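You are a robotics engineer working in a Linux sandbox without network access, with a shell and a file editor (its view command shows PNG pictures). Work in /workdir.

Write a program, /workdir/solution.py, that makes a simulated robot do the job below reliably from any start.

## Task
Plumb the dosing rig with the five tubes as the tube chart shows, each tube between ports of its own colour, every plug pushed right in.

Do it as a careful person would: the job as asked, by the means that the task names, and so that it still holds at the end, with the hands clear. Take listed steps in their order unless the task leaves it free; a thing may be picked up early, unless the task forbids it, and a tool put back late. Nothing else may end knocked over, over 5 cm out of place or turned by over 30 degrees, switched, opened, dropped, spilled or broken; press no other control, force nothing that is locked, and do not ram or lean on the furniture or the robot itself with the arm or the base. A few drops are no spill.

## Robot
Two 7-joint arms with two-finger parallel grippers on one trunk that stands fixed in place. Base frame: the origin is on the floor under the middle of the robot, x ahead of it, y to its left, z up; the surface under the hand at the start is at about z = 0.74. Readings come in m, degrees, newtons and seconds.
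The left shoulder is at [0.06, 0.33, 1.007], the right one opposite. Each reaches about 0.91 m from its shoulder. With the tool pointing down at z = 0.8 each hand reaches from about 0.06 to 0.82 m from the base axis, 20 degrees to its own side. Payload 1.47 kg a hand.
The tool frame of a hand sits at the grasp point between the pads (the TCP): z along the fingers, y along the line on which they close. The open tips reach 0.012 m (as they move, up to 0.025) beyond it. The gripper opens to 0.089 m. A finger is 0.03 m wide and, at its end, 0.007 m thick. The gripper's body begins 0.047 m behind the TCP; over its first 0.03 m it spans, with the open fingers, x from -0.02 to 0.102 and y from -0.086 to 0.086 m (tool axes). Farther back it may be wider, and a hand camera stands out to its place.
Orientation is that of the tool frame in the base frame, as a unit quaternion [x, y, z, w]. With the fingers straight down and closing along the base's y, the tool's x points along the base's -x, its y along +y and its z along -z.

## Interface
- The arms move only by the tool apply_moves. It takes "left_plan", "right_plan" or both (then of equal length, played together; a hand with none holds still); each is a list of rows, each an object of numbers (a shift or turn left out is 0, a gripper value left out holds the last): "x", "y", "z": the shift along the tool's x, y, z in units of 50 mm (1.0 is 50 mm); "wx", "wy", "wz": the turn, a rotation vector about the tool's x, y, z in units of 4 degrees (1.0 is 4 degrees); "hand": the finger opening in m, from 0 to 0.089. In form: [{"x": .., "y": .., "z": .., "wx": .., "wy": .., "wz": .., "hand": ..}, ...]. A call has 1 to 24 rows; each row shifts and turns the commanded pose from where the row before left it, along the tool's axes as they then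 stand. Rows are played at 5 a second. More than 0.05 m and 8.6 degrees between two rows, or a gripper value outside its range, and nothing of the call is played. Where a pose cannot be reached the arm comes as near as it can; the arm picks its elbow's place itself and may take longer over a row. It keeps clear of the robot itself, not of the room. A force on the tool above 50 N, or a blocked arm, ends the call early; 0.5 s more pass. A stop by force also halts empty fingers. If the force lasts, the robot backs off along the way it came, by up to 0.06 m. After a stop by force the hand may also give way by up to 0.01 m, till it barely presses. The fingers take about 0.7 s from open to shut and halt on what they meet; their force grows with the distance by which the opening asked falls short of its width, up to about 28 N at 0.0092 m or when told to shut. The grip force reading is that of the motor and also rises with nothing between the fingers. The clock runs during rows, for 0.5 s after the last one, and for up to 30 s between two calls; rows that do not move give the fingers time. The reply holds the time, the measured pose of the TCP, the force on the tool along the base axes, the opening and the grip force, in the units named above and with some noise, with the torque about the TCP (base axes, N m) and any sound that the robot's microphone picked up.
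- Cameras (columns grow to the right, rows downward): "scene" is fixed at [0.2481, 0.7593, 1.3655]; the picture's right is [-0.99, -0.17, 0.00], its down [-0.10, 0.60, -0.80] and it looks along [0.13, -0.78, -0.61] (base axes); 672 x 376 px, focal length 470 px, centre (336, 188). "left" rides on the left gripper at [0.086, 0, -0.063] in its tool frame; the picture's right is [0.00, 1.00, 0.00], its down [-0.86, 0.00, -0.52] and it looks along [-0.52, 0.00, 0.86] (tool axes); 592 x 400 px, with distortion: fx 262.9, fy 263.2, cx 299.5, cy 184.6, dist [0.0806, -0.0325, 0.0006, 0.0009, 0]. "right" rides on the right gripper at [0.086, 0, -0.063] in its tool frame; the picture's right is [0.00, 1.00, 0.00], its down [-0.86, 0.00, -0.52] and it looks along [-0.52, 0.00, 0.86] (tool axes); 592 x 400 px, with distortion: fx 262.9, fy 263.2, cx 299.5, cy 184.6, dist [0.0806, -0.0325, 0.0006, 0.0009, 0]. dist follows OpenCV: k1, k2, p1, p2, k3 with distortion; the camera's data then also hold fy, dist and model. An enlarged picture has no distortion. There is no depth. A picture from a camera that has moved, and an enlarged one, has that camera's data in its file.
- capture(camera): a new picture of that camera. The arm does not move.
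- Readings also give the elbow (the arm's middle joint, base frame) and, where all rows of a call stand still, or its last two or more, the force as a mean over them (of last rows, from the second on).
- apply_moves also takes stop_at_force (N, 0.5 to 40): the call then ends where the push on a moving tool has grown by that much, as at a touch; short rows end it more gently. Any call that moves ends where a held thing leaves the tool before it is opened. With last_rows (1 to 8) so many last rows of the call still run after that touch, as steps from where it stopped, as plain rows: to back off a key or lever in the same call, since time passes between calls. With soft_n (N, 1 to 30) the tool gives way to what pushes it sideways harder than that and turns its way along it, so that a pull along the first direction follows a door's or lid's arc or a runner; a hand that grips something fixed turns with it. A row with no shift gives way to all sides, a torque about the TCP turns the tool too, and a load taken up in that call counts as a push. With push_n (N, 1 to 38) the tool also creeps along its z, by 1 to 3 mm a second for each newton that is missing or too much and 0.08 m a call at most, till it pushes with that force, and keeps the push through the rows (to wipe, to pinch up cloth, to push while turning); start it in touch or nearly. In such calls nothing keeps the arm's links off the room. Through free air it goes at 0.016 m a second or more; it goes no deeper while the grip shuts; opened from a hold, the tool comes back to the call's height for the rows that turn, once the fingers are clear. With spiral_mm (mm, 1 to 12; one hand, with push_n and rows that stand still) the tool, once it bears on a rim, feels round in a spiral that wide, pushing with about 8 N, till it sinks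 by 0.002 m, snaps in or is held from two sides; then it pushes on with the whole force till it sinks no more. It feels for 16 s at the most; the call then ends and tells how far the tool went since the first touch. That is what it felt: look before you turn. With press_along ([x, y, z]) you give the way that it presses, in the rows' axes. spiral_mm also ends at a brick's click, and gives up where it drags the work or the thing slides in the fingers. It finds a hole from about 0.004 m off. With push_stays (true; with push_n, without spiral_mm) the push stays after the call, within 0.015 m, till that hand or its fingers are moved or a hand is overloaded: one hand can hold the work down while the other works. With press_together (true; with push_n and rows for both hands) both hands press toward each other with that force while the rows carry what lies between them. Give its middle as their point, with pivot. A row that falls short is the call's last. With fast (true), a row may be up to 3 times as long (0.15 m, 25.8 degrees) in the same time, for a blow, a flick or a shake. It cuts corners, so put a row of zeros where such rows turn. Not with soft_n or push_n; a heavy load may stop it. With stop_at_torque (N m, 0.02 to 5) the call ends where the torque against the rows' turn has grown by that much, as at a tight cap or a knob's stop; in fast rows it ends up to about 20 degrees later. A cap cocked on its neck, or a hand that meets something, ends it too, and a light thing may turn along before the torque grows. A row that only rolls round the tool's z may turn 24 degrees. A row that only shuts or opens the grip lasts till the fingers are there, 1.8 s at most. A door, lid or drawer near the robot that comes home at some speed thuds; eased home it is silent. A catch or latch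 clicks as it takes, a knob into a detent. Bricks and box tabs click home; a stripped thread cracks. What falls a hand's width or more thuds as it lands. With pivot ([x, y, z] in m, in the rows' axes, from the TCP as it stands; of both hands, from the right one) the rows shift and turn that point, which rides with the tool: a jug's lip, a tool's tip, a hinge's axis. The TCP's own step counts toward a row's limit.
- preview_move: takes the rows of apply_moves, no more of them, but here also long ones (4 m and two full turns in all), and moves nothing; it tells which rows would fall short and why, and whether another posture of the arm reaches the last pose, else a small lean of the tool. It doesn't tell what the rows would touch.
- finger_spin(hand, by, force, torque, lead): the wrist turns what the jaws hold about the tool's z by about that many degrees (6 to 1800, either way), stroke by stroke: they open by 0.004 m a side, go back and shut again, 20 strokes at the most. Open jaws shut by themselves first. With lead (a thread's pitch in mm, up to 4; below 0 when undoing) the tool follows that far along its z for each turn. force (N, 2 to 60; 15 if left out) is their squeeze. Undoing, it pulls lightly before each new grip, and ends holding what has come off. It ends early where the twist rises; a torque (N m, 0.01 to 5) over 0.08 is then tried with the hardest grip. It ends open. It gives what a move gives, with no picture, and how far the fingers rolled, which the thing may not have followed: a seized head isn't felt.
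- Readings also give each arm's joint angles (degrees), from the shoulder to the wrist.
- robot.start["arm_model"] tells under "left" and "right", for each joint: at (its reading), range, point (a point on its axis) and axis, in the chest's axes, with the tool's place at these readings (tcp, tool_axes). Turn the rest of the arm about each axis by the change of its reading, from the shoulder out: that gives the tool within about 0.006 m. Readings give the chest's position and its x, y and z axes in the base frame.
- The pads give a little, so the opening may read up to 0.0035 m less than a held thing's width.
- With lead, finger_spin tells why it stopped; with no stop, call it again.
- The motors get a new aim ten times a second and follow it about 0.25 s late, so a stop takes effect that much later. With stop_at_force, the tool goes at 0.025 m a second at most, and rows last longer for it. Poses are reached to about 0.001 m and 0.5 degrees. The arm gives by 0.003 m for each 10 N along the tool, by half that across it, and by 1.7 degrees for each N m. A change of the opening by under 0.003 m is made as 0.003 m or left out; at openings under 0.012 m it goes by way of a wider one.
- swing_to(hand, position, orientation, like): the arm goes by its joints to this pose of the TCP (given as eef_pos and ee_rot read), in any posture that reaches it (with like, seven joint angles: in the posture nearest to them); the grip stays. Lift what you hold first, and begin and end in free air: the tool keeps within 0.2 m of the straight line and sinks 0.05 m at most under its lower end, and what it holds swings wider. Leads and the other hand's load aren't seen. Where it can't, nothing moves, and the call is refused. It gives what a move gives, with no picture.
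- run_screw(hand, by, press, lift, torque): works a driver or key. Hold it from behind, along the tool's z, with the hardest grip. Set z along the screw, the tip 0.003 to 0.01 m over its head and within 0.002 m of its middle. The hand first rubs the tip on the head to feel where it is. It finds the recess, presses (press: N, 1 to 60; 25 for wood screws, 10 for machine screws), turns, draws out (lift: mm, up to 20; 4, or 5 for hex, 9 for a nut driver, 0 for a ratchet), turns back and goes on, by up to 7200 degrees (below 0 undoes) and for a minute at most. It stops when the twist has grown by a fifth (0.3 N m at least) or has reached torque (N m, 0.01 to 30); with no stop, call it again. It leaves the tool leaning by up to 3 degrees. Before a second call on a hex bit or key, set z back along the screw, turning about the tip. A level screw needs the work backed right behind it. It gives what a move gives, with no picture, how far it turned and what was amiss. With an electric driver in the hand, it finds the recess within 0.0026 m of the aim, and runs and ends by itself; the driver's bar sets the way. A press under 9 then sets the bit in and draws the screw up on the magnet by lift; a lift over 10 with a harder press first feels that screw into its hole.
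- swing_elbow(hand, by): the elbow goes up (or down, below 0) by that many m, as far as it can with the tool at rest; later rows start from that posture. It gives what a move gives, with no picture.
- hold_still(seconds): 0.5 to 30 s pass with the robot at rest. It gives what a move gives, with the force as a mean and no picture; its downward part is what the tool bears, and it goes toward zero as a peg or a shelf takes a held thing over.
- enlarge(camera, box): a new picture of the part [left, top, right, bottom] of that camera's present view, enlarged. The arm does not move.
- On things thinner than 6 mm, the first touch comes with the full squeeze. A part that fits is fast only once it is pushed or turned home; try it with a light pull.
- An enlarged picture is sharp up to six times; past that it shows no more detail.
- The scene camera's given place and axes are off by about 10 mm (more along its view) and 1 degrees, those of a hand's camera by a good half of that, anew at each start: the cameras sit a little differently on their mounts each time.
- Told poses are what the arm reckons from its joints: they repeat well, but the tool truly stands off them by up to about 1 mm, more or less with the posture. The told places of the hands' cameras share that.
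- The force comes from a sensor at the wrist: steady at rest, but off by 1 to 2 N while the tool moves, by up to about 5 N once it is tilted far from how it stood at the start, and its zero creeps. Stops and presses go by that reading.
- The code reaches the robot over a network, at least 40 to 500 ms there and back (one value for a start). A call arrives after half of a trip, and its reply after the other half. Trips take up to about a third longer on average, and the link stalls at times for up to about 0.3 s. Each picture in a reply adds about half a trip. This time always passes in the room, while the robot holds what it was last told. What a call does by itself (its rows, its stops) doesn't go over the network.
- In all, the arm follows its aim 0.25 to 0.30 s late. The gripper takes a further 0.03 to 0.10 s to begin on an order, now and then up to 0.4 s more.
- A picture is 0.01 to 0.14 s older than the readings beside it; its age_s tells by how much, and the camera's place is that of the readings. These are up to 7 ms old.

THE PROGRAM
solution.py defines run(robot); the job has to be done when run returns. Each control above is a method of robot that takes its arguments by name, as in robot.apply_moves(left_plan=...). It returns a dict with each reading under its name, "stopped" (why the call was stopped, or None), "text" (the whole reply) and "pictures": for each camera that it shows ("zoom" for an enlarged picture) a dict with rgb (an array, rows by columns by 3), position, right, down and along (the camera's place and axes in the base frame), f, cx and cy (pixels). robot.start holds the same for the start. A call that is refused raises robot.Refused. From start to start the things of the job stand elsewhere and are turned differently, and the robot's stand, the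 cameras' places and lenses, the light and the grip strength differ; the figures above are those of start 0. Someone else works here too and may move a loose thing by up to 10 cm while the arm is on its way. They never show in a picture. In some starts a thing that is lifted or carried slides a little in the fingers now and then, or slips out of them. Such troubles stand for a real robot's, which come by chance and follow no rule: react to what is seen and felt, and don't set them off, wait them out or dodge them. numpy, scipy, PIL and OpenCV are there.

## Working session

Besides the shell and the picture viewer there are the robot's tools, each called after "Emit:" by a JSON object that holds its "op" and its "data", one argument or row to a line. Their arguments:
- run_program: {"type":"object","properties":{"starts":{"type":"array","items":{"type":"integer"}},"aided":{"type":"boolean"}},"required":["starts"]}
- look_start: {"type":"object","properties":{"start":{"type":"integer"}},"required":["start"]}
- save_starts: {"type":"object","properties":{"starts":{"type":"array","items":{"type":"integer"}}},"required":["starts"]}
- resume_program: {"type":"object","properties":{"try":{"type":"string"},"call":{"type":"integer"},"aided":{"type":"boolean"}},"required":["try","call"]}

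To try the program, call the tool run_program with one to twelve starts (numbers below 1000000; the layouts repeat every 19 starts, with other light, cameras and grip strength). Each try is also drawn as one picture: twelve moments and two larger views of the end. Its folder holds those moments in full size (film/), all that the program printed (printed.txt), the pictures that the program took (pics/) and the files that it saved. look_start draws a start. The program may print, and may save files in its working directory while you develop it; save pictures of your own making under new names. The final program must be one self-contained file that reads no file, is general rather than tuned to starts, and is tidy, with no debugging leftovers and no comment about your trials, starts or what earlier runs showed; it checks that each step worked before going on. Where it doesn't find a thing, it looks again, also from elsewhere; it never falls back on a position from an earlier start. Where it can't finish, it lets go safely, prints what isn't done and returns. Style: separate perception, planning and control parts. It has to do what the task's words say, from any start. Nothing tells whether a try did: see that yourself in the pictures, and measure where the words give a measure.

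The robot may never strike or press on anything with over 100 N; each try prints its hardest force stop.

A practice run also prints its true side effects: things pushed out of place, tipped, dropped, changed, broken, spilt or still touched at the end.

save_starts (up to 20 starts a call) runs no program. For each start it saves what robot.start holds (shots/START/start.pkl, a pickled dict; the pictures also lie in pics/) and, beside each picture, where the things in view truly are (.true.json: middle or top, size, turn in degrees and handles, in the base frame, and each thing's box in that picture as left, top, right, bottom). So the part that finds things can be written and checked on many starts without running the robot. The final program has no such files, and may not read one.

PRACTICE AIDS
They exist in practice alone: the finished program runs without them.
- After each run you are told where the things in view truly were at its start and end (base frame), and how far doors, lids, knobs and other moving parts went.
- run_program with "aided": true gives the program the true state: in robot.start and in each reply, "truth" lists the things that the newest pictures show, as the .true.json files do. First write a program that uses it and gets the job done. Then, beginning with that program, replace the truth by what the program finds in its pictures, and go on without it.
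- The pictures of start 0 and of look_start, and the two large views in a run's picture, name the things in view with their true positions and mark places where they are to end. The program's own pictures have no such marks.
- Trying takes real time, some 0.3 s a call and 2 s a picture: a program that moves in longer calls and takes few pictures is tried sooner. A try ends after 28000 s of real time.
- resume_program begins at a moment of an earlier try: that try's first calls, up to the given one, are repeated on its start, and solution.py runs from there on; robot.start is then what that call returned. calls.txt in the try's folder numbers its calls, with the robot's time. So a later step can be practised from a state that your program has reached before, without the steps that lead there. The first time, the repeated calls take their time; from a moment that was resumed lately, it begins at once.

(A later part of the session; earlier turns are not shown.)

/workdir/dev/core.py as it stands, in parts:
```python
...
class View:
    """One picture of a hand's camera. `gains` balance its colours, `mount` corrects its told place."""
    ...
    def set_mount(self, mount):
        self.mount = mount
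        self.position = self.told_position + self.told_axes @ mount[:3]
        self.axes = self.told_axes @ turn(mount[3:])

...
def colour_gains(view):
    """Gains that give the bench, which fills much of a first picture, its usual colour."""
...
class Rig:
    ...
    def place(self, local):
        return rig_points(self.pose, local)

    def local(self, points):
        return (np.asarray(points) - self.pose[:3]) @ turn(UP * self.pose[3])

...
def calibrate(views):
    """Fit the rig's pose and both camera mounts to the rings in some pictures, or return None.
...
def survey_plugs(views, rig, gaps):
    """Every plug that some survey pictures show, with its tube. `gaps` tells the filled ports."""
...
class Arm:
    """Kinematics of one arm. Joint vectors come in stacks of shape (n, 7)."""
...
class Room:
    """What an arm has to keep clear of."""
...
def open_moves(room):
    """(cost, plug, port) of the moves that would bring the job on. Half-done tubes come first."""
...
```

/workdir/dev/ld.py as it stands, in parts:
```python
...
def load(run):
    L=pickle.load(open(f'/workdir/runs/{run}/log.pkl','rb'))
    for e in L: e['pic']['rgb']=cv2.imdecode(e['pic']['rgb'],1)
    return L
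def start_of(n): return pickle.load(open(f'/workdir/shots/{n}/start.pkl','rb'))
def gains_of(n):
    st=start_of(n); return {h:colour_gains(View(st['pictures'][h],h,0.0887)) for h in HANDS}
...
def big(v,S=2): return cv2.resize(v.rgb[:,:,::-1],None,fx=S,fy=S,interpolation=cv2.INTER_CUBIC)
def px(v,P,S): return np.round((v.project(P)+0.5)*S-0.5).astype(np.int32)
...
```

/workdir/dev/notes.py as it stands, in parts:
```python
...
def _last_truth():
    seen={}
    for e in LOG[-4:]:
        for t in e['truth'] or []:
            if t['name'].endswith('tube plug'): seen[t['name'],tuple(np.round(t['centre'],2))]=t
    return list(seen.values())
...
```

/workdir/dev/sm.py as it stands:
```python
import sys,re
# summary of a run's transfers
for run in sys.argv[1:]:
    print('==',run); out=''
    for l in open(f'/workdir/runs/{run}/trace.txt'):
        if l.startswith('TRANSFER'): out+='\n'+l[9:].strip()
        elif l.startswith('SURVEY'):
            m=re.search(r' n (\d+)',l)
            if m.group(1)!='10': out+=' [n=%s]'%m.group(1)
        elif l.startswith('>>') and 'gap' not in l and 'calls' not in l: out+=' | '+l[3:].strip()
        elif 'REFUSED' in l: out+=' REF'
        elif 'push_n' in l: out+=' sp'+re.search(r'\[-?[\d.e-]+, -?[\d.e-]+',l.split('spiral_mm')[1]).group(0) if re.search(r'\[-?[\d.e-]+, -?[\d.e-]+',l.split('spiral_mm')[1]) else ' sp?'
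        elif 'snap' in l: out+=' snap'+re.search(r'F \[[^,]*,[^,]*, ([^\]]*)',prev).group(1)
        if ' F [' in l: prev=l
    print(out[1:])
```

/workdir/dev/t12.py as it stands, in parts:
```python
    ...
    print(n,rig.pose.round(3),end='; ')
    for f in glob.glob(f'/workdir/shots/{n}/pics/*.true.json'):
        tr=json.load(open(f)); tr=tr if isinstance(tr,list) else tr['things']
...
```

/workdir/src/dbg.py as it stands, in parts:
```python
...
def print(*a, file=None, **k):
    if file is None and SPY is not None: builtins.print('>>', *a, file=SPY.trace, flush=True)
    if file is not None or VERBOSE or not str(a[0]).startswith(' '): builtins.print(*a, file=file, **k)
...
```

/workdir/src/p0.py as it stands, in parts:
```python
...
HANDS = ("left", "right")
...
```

View /workdir/runs/029_start106/film.png

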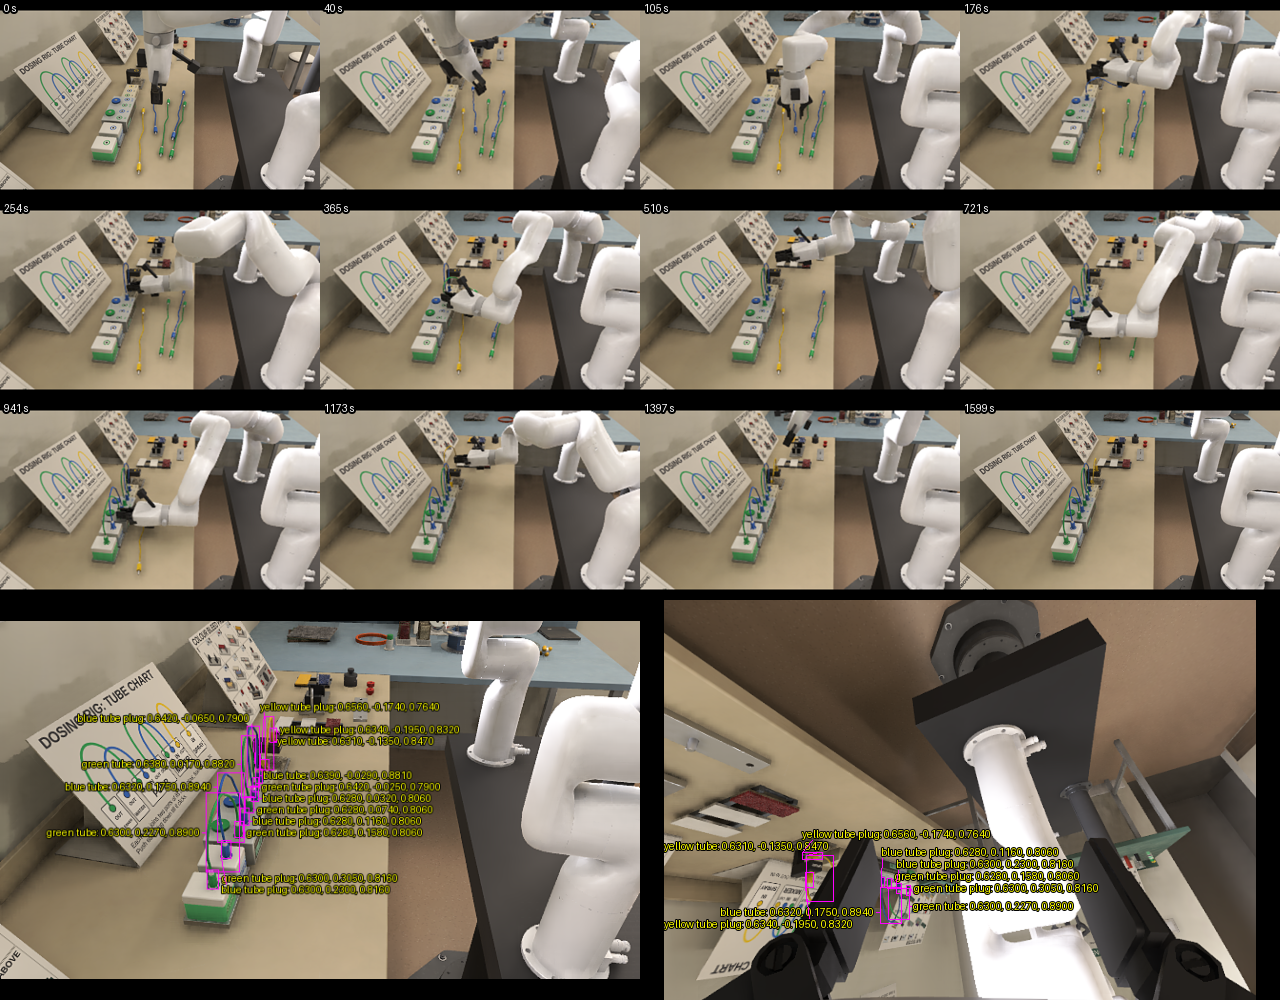

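View /workdir/runs/029_start109/film.png

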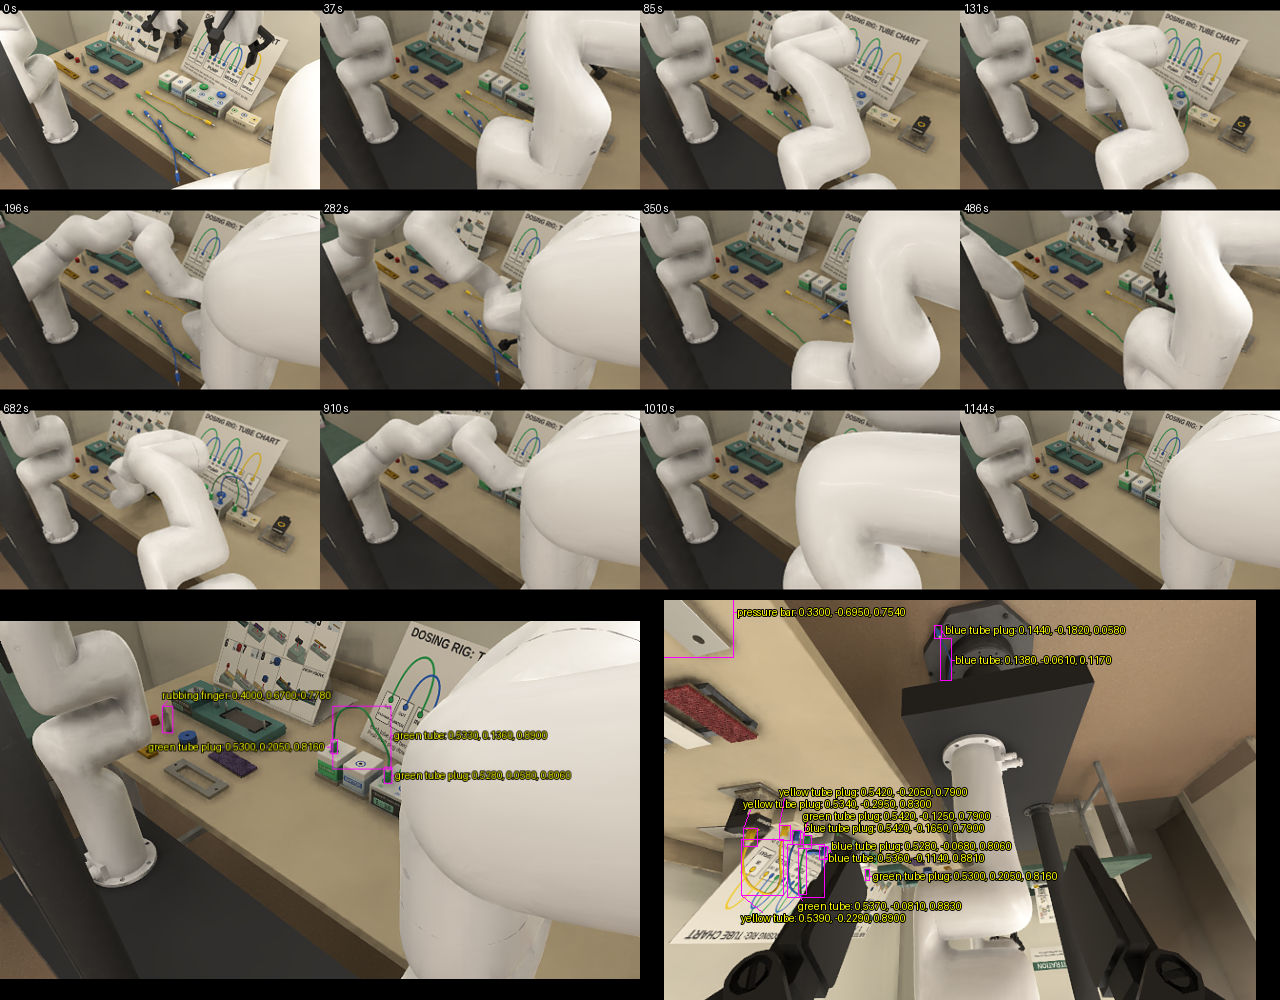

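```bash
cd /workdir; ls runs/029_start106 runs/029_start106/pics | head -30; ls runs/029_start106/pics | wc -l; cat runs/029_start106/printed.txt; ls runs/029_start109/pics | grep png | tr '\n' ' '
```

```text
runs/029_start106:
calls.txt
film
film.png
pics
printed.txt
solution.py

runs/029_start106/pics:
000_left.json
000_left.png
000_right.json
000_right.png
000_scene.json
000_scene.png
004_left.json
004_left.png
008_right.json
008_right.png
012_left.json
012_left.png
014_left.json
014_left.png
017_left.json
017_left.png
019_left.json
019_left.png
022_left.json
022_left.png
025_left.json
348
setback: the plug slipped out of the fingers
not done: mixer OUT has no plug; spray IN has no plug
000_left.png 000_right.png 000_scene.png 004_left.png 006_left.png 009_left.png 011_left.png 014_left.png 016_left.png 020_right.png 023_right.png 025_right.png 028_right.png 030_right.png 033_right.png 039_zoom.png 041_zoom.png 059_zoom.png 062_zoom.png 081_zoom.png 088_right.png 091_right.png 094_left.png 097_left.png 103_zoom.png 105_zoom.png 115_zoom.png 117_zoom.png 137_zoom.png 144_left.png 146_left.png 149_right.png 152_right.png 159_zoom.png 161_zoom.png 179_zoom.png 181_zoom.png 200_zoom.png 207_left.png 209_left.png 212_right.png 215_right.png 217_right.png 220_right.png 223_right.png 226_left.png 230_left.png 233_left.png 240_zoom.png 242_zoom.png 251_zoom.png 253_zoom.png 269_zoom.png 276_right.png 278_right.png 282_left.png 284_left.png 286_left.png 289_left.png 292_left.png 296_right.png 299_right.png 302_right.png 308_zoom.png 310_zoom.png 327_zoom.png 329_zoom.png 344_zoom.png 351_left.png 353_left.png 356_right.png 358_right.png 360_right.png 363_right.png 367_right.png 370_left.png 373_left.png 376_left.png 383_zoom.png 385_zoom.png 395_zoom.png 397_zoom.png 417_zoom.png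 423_right.png 425_right.png 429_left.png 431_left.png 433_left.png 436_left.png 439_left.png 442_right.png 445_right.png 448_right.png 456_zoom.png 458_zoom.png 474_zoom.png 476_zoom.png 491_zoom.png 499_right.png 501_right.png 504_left.png 506_left.png 509_left.png 512_left.png 515_left.png 518_right.png 521_right.png 524_right.png 530_zoom.png 532_zoom.png 542_zoom.png 544_zoom.png 562_zoom.png 569_left.png 572_left.png 575_right.png 577_right.png 579_right.png 582_right.png 585_right.png 588_left.png 591_left.png 594_left.png 597_left.png 599_left.png 603_right.png 605_right.png 607_right.png 610_right.png 613_right.png 616_left.png 619_left.png 622_left.png 625_left.png 627_left.png 630_right.png 632_right.png 635_right.png 638_right.png 641_right.png 644_left.png 647_left.png 650_left.png 653_left.png 655_left.png 658_right.png 660_right.png 662_right.png 665_right.png 668_right.png 672_left.png 675_left.png 678_left.png 
```

```bash
cd /workdir && cat > dev/mp.py <<'E'
import sys,cv2,glob,numpy as np
run=sys.argv[1]; lo,hi=int(sys.argv[2]),int(sys.argv[3]); cols=int(sys.argv[4]) if len(sys.argv)>4 else 3
F=[f for f in sorted(glob.glob(f'/workdir/runs/{run}/pics/*.png')) if lo<=int(f.split('/')[-1][:3])<=hi]
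W=1776//cols; H=W*400//592; T=[]
for f in F:
    im=cv2.resize(cv2.imread(f),(W,H),interpolation=cv2.INTER_AREA); cv2.putText(im,f.split('/')[-1][:-4],(4,16),0,0.55,(0,0,255),2); T.append(im)
while len(T)%cols: T.append(np.zeros_like(T[0]))
cv2.imwrite('/workdir/pics/m.png',np.vstack([np.hstack(T[i:i+cols]) for i in range(0,len(T),cols)]))
E
python3 dev/mp.py 029_start109 144 215 4; cp pics/m.png pics/m109.png; ls runs/029_start106/pics | grep png | tail -75 | tr '\n' ' '
```

```text
551_right.png 554_right.png 556_left.png 558_left.png 561_left.png 567_zoom.png 569_zoom.png 580_zoom.png 582_zoom.png 601_zoom.png 607_left.png 609_left.png 613_right.png 615_right.png 617_zoom.png 618_zoom.png 619_zoom.png 622_zoom.png 623_zoom.png 624_zoom.png 629_zoom.png 630_zoom.png 631_zoom.png 632_zoom.png 634_right.png 636_right.png 639_right.png 641_left.png 643_left.png 646_left.png 654_zoom.png 668_left.png 670_left.png 673_right.png 675_right.png 677_zoom.png 679_right.png 681_right.png 685_right.png 687_left.png 689_left.png 692_left.png 695_left.png 697_left.png 700_right.png 702_right.png 704_zoom.png 706_right.png 708_right.png 711_right.png 713_left.png 715_left.png 719_left.png 722_left.png 724_left.png 727_right.png 729_right.png 731_zoom.png 733_right.png 735_right.png 738_right.png 740_left.png 742_left.png 745_left.png 748_left.png 750_left.png 754_right.png 756_right.png 758_zoom.png 760_right.png 762_right.png 765_right.png 767_left.png 769_left.png 772_left.png 
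```

View /workdir/pics/m109.png

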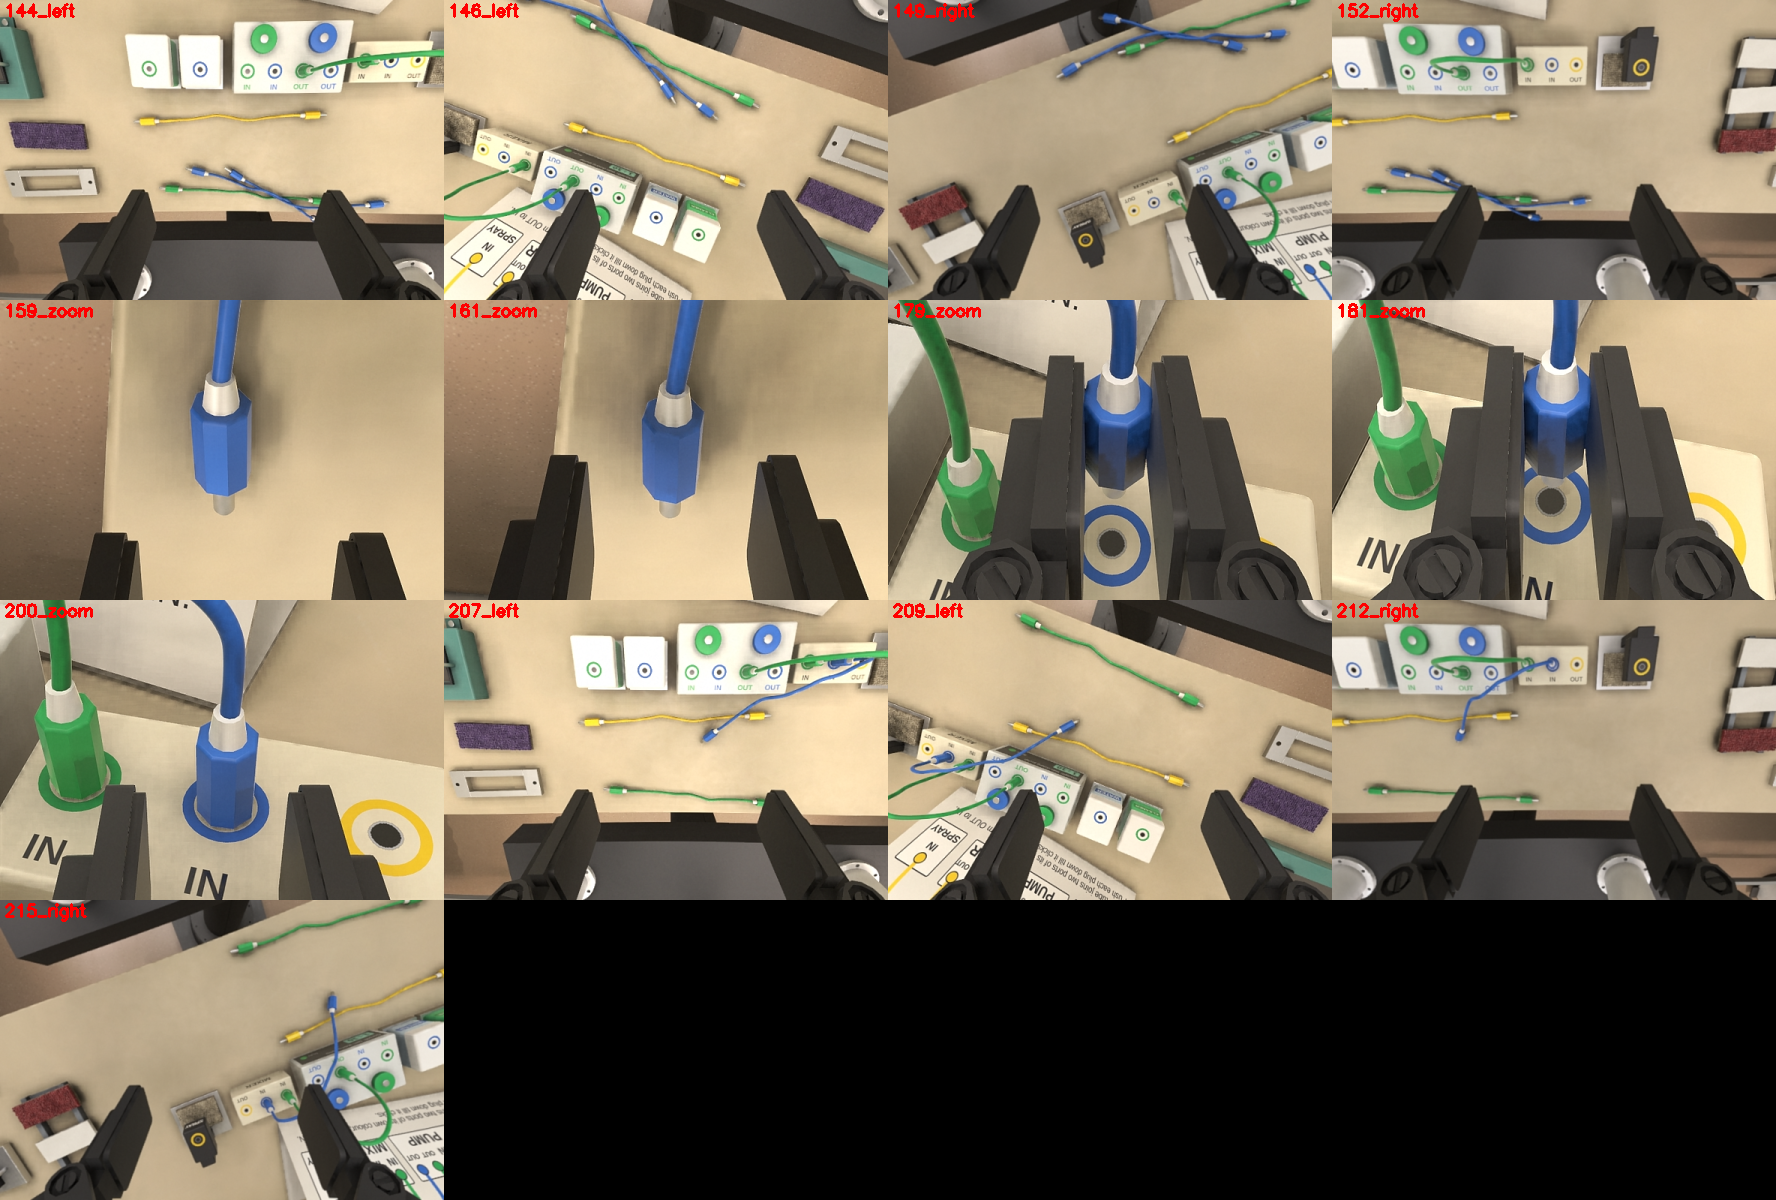

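```bash
cd /workdir && cat runs/029_start109/pics/146_left.json | head -40; python3 dev/sm.py 026_start33 026_start52 025_start33 024_start14 | cut -c1-150; python3 dev/mp.py 029_start106 607 692 5; cp pics/m.png pics/m106.png
```

```text
{"position": [0.3392, 0.1155, 1.1097], "right": [-0.3453, 0.9347, -0.0838], "down": [0.9199, 0.3548, 0.1672], "along": [0.186, -0.0194, -0.9823], "f": 262.9, "cx": 299.5, "cy": 184.6, "fy": 263.2, "dist": [0.0806, -0.0325, 0.0006, 0.0009, 0], "model": "radial", "age_s": 0.07}== 026_start33
r g [-0.13  0.26  0.01] dip 0 -> 4 cost 1.8 grip 0.3 sl 84 d4.5 o34 az 36 (0, 0) sp[-0.0008, 0.0002 snap22.4
l g [-0.06 -0.23  0.02] dip 28 -> 6 cost 0.6 grip 0.0 sl 80 d9.6 o34 az -12 (0, 0) sp[0.0003, -0.0005 snap17.6
l b [-0.26 -0.22  0.01] dip 1 -> 7 cost 2.7 grip 0.4 sl 80 d4.5 o34 az -24 (0, 2) sp[-0.0006, -0.0002 snap17.6 [n=9]
r b [-0.12  0.02  0.02] dip 31 -> 5 cost 0.8 grip 0.0 sl 84 d8.6 o34 az 0 (0, 1) sp[-0.0006, -0.0003 snap13.0 [n=9]
r b [-0.2   0.11  0.01] dip 6 -> 1 cost 3.4 grip 1.2 sl 84 d3.2 o25 az 24 (0, 1) sp[-0.0009, -0.0007 snap15.3
l b [-0.1  -0.03  0.02] dip 33 -> 3 cost 0.9 grip 0.2 sl 84 d7.7 o34 az 0 (0, 0) sp[-0.0006, -0.0003 snap2.7
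r g [-0.26 -0.1   0.01] dip -2 -> 2 cost 2.7 grip 0.3 sl 84 d4.5 o34 az -12 (0, 1) REF sp[-0.0007, -0.001 snap22.0
r g [-0.15  0.22  0.02] dip 32 -> 0 cost 0.3 grip 0.0 sl 84 d8.6 o34 az 0 (0, 0) sp[-0.0007, -0.0003 snap17.2
r y [-0.09  0.24  0.01] dip 0 -> 9 cost 7.0 grip 0.7 sl 84 d4.5 o34 az -50 (2, 1) sp[-0.0005, -0.0002 snap20.2
l y [-0.06 -0.11  0.02] dip 30 -> 8 cost 0.7 grip 0.3 sl 80 d8.7 o34 az -12 (0, 0) sp[-0.001, 0.0002 snap15.4 | all ten plugs are home
== 026_start52
r g [-0.13  0.26  0.01] dip -7 -> 4 cost 1.8 grip 0.4 sl 84 d4.2 o34 az 36 (0, 0) sp[-0.0001, -0.0015 snap12.9
l g [-0.13 -0.19  0.02] dip 32 -> 6 cost 0.4 grip 0.0 sl 80 d9.6 o34 az -12 (0, 0) sp[-0.0001, -0.0004 snap14.2
l b [-0.26 -0.22  0.01] dip -2 -> 7 cost 2.8 grip 0.5 sl 80 d3.8 o34 az -12 (0, 2) sp[0.0003, -0.0007 snap22.6 [n=9]
r b [-0.11  0.02  0.02] dip 32 -> 5 cost 0.8 grip 0.0 sl 84 d8.6 o34 az 0 (0, 1) sp[0.0001, 0.0002 snap12.9 [n=9]
l b [-0.2   0.09  0.01] dip 7 -> 1 cost 3.6 grip 0.0 sl 84 d8.6 o34 az 50 (0, 1) sp[-0.0014, 0.0009 snap18.5
r b [-0.08 -0.04  0.02] dip 48 -> 3 cost 1.6 grip 1.2 sl 84 d5.3 o34 az 0 (0, 0) sp[-0.0007, -0.001 snap25.5
r g [-0.26 -0.1   0.01] dip -4 -> 2 cost 2.7 grip 0.3 sl 84 d4.8 o34 az -12 (0, 1) REF REF sp[0.0, -0.0006 snap18.0
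r g [-0.12  0.24  0.02] dip 25 -> 0 cost 0.3 grip 0.0 sl 84 d8.6 o34 az 0 (0, 0) sp[-0.0004, 0.0003 snap23.8
r y [-0.09  0.24  0.01] dip 0 -> 9 cost 7.2 grip 0.6 sl 84 d6.2 o34 az -50 (2, 1) sp[0.0006, -0.0003 snap15.8
l y [-0.08 -0.12  0.02] dip 45 -> 8 cost 0.6 grip 0.0 sl 80 d9.6 o34 az -12 (0, 0) sp[0.0, -0.0004 snap15.2 | all ten plugs are home
== 025_start33
r g [-0.13  0.26  0.01] dip -2 -> 4 cost 2.0 grip 0.5 sl 84 d3.6 o34 az 36 (0, 0) sp[-0.0003, 0.0002 snap17.1
l g [-0.04 -0.22  0.02] dip 35 -> 6 cost 2.6 grip 2.2 sl 80 d4.7 o34 az -12 (0, 0) sp[0.0, -0.0006 snap20.5
r b [-0.19  0.15  0.01] dip -2 -> 1 cost 1.9 grip 0.3 sl 84 d4.8 o34 az 12 (0, 0) sp[-0.0001, 0.0002 snap17.7 [n=8]
r b [-0.09 -0.04  0.02] dip 43 -> 3 cost 1.4 grip 1.0 sl 84 d7.6 o34 az 0 (0, 0) sp[-0.0002, 0.0006 snap15.6 [n=8]
r g [-0.26 -0.1   0.01] dip -5 -> 2 cost 2.7 grip 0.3 sl 84 d4.8 o34 az -12 (0, 1) REF sp[0.0012, 0.0002 snap14.7 [n=8]
r g [-0.12  0.26  0.02] dip 30 -> 0 cost 0.6 grip 0.2 sl 84 d7.5 o34 az 0 (0, 0) sp[-0.0007, 0.0001 snap17.9 [n=8]
r y [-0.09  0.24  0.01] dip -2 -> 9 cost 7.0 grip 0.8 sl 84 d5.4 o34 az -50 (2, 1) sp[0.0015, 0.0002 snap13.9 [n=8]
l y [-0.09 -0.12  0.02] dip 44 -> 8 cost 0.3 grip 0.0 sl 80 d9.6 o34 az 0 (0, 0) sp[0.0007, -0.0005 snap13.4 [n=8] | not done: pump OUT blue has no pl
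== 024_start14Traceback (most recent call last):
  File "/workdir/dev/sm.py", line 5, in <module>
    for l in open(f'/workdir/runs/{run}/trace.txt'):
             ~~~~^^^^^^^^^^^^^^^^^^^^^^^^^^^^^^^^^^
FileNotFoundError: [Errno 2] No such file or directory: '/workdir/runs/024_start14/trace.txt'
```

View /workdir/pics/m106.png

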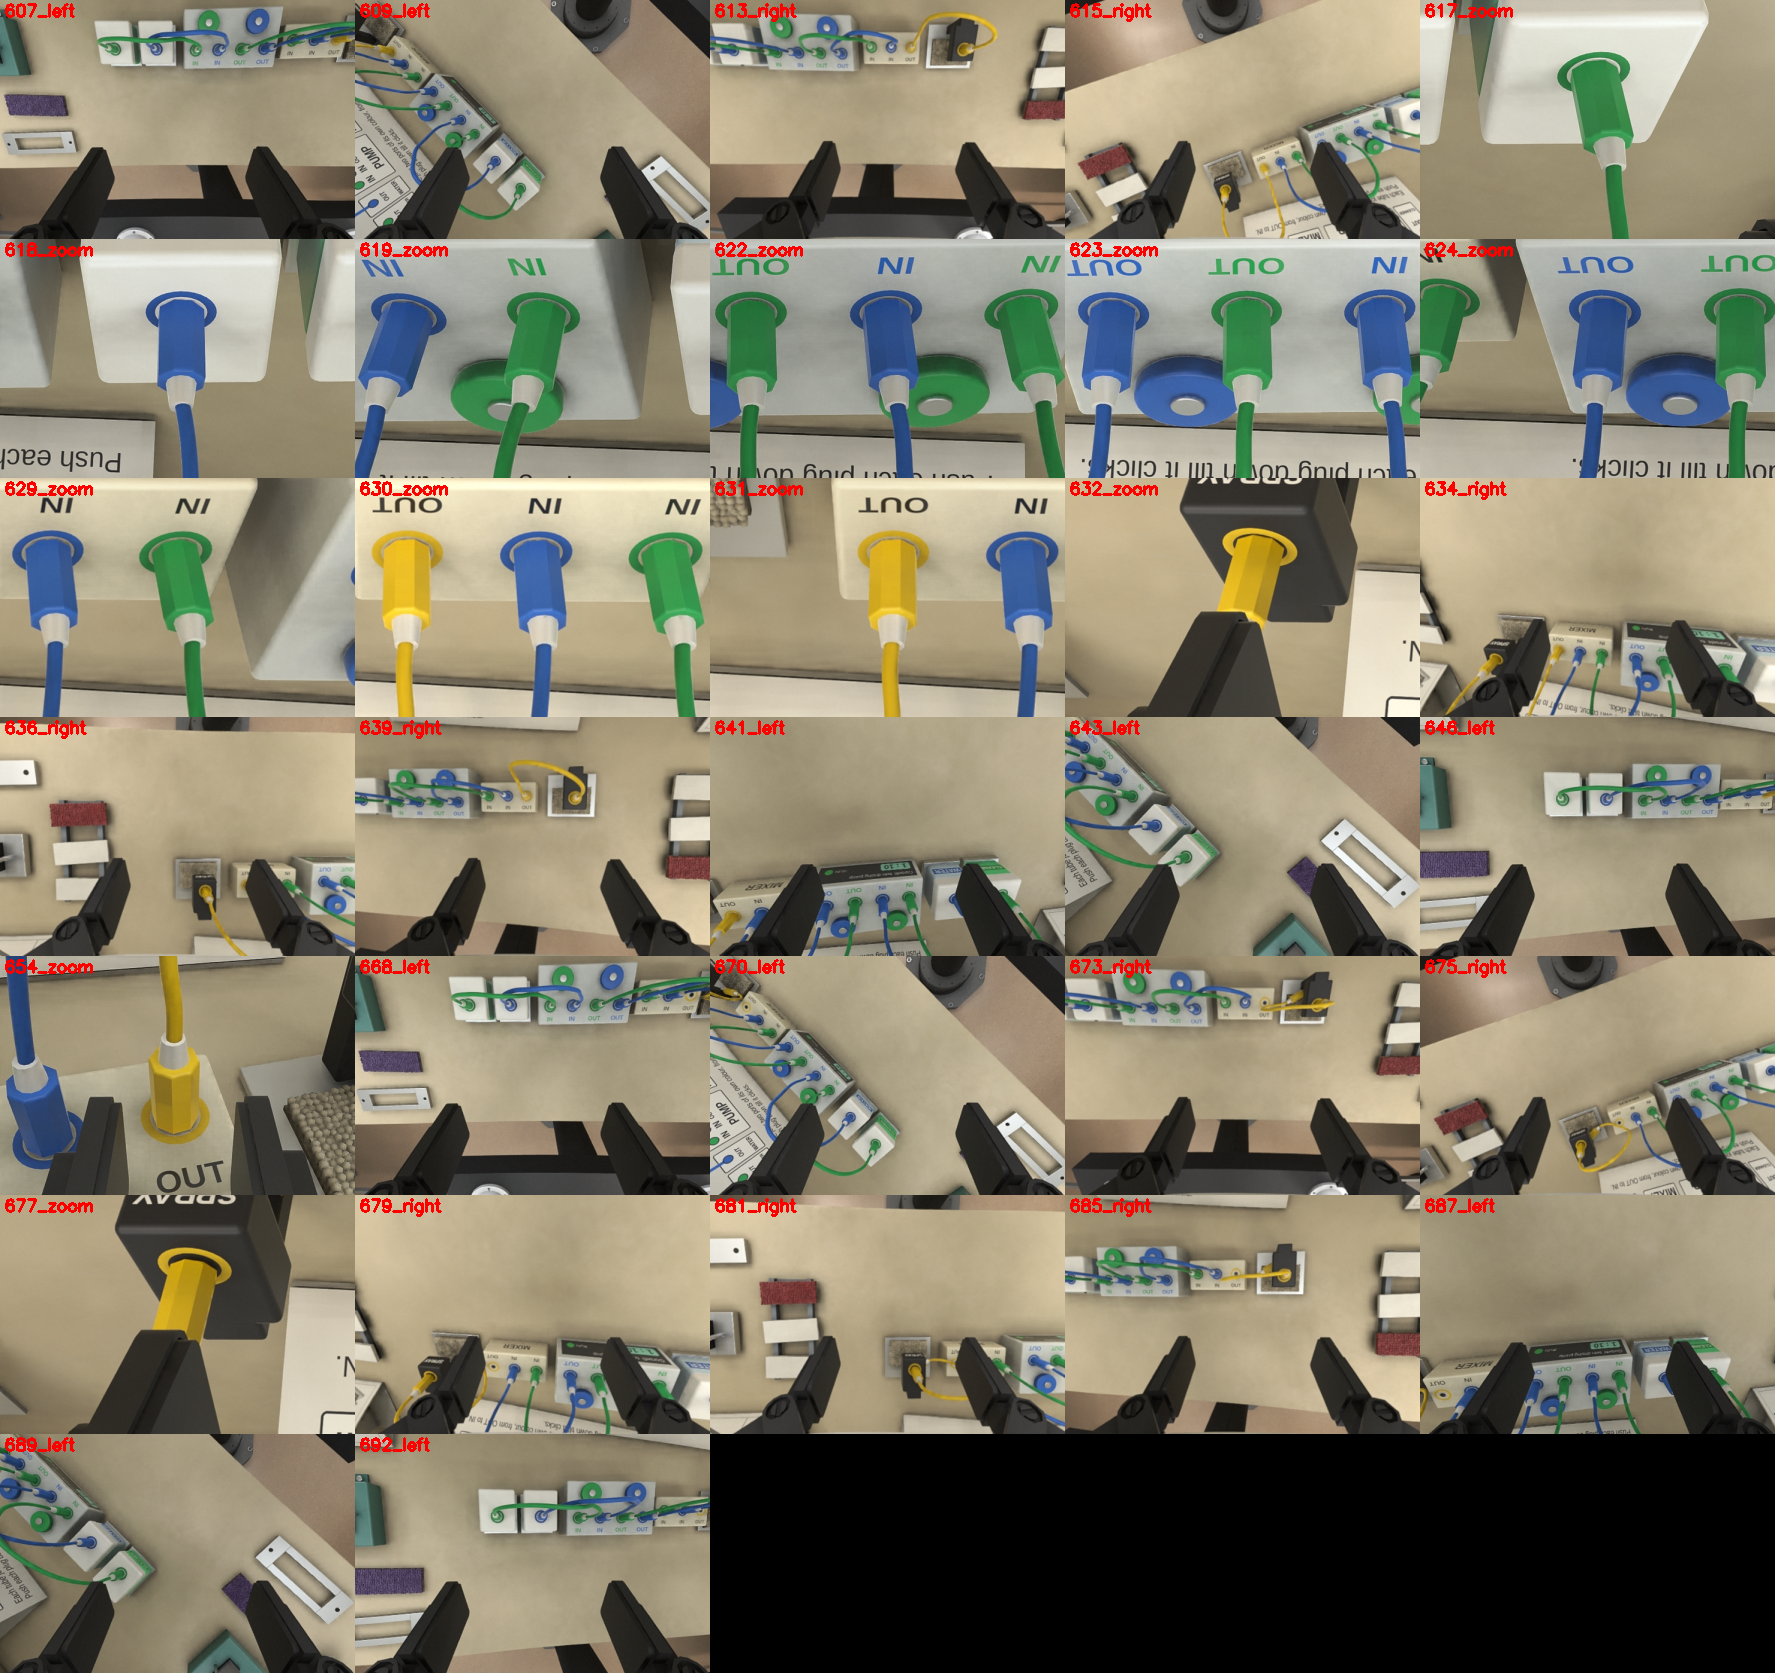

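```bash
cd /workdir && cat > dev/up.py <<'E'
from ld import *
class Replay:
    def __init__(s,run):
        s.run=run; s.P={}
        for f in sorted(glob.glob(f'/workdir/runs/{run}/pics/*.png')):
            n,cam=os.path.basename(f)[:-4].split('_')
            if cam=='scene': continue
            p=json.load(open(f[:-4]+'.json')); p['rgb']=cv2.imread(f)[:,:,::-1].copy(); s.P[int(n),cam]=p
        s.gains={h:colour_gains(View(s.P[0,h],h,0.0887)) for h in HANDS}
        keys=sorted(s.P); first=[]
        for k in keys:
            if k[1]=='zoom': break
            first.append(k)
        s.first=first[:14]; s.V=[View(s.P[k],k[1],0.0887,s.gains[k[1]]) for k in s.first]
        s.rig=calibrate(s.V)
        s.arms={h:Arm(start_of(int(run.split('start')[1])%19),h) for h in HANDS}
    def view(s,n,hand=None,opening=0.0887):
        k=next(k for k in s.P if k[0]==n); h=hand or k[1]
        v=View(s.P[k],h,opening,s.gains[h],s.rig.mounts[h])
        for w in s.V:
            if w.hand==h and np.linalg.norm(w.told_position-v.told_position)<0.004 and np.abs(w.told_axes-v.told_axes).max()<0.02: v.set_mount(w.mount)
        return v
    def room(s,ns,gaps):
        r=Room(s.arms); r.rig=s.rig; r.gaps={g:0.0 for g in gaps}; s.views=[s.view(n) for n in ns]
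        r.show(survey_plugs(s.views,s.rig,r.gaps)); return r
def show(r):
    for p in r.plugs:
        print(p.colour[:4],r.rig.local(p.centre).round(3),p.axis.round(2),'m%.2f'%p.match,'port',p.port,'->',r.plugs.index(p.partner) if p.partner else None,'' if p.covered is None else np.flatnonzero(p.covered))
E
cat > dev/t70.py <<'E'
from up import *
R=Replay('029_start109'); r=R.room([144,146,149,152],[4,6]); show(r)
for c,p,port in sorted(open_moves(r),key=lambda m:m[0]): print(round(c,2),r.plugs.index(p),port)
ims=[]
for v in R.views:
    im=big(v,4)
    c=px(v,r.rig.place((-0.24,-0.02,0.0)),4); x0=int(np.clip(c[0]-700,0,im.shape[1]-1400)); y0=int(np.clip(c[1]-200,0,im.shape[0]-400))
    ims.append(im[y0:y0+400,x0:x0+1400])
cv2.imwrite('/workdir/pics/m.png',np.vstack(ims))
for n in range(19):
    T=[t for f in glob.glob(f'/workdir/shots/{n}/pics/*.true.json') for t in json.load(open(f))]
    P={tuple(t['centre']):t['name'][0] for t in T if t['name'].endswith('tube plug')}
    st=start_of(n); g=gains_of(n); rig=calibrate([View(st['pictures'][h],h,0.0887,g[h]) for h in HANDS])
    if rig: print(n,len(P),sorted((rig.local(p).round(3).tolist(),c) for p,c in P.items())[:3])
E
cd dev && python3 t70.py
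```

```text
gree [-0.    -0.021  0.069] [-0. -0. -1.] m1.00 port 4 -> 1 []
gree [ 0.014 -0.12   0.053] [-0. -0. -1.] m1.00 port 6 -> 0 []
gree [-0.258 -0.099  0.008] [-0.09 -0.99  0.06] m0.68 port None -> 3 [ 8  9 10 11 12]
gree [-0.231  0.208  0.008] [0.09 0.99 0.04] m0.67 port None -> 2 [33 34 35 36 37]
blue [-0.263 -0.216  0.008] [ 0.13 -0.99  0.04] m0.67 port None -> 5 []
blue [-0.201  0.074  0.008] [0.54 0.84 0.04] m0.66 port None -> 4 []
blue [-0.192  0.152  0.008] [0.25 0.97 0.04] m0.65 port None -> 7 [22 23 24 25 26 27 28 29 30 31 32]
blue [-0.322 -0.117 -0.012] [-0.56 -0.77 -0.29] m0.51 port None -> 6 [12 13 14 15 16 17 18 19 20 21 22]
yell [-0.088  0.244  0.008] [-0.04  1.    0.09] m0.67 port None -> 9 []
yell [-0.076 -0.065  0.009] [ 0.01 -1.    0.09] m0.63 port None -> 8 []
0.02 5 1
0.03 5 5
0.34 4 3
0.4 4 7
0.46 9 9
0.54 8 8
1.55 5 7
1.61 5 3
1.96 4 1
1.97 4 5
2.0 9 8
2.08 8 9
4.78 7 3
4.84 7 7
6.28 7 5
6.29 7 1
6.4 2 2
7.41 3 0
7.84 2 0
9.1 3 2
14.22 6 5
14.23 6 1
15.8 6 7
15.85 6 3Traceback (most recent call last):
  File "/workdir/dev/t70.py", line 12, in <module>
    P={tuple(t['centre']):t['name'][0] for t in T if t['name'].endswith('tube plug')}
                                                     ~^^^^^^^^
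TypeError: string indices must be integers, not 'str'
```

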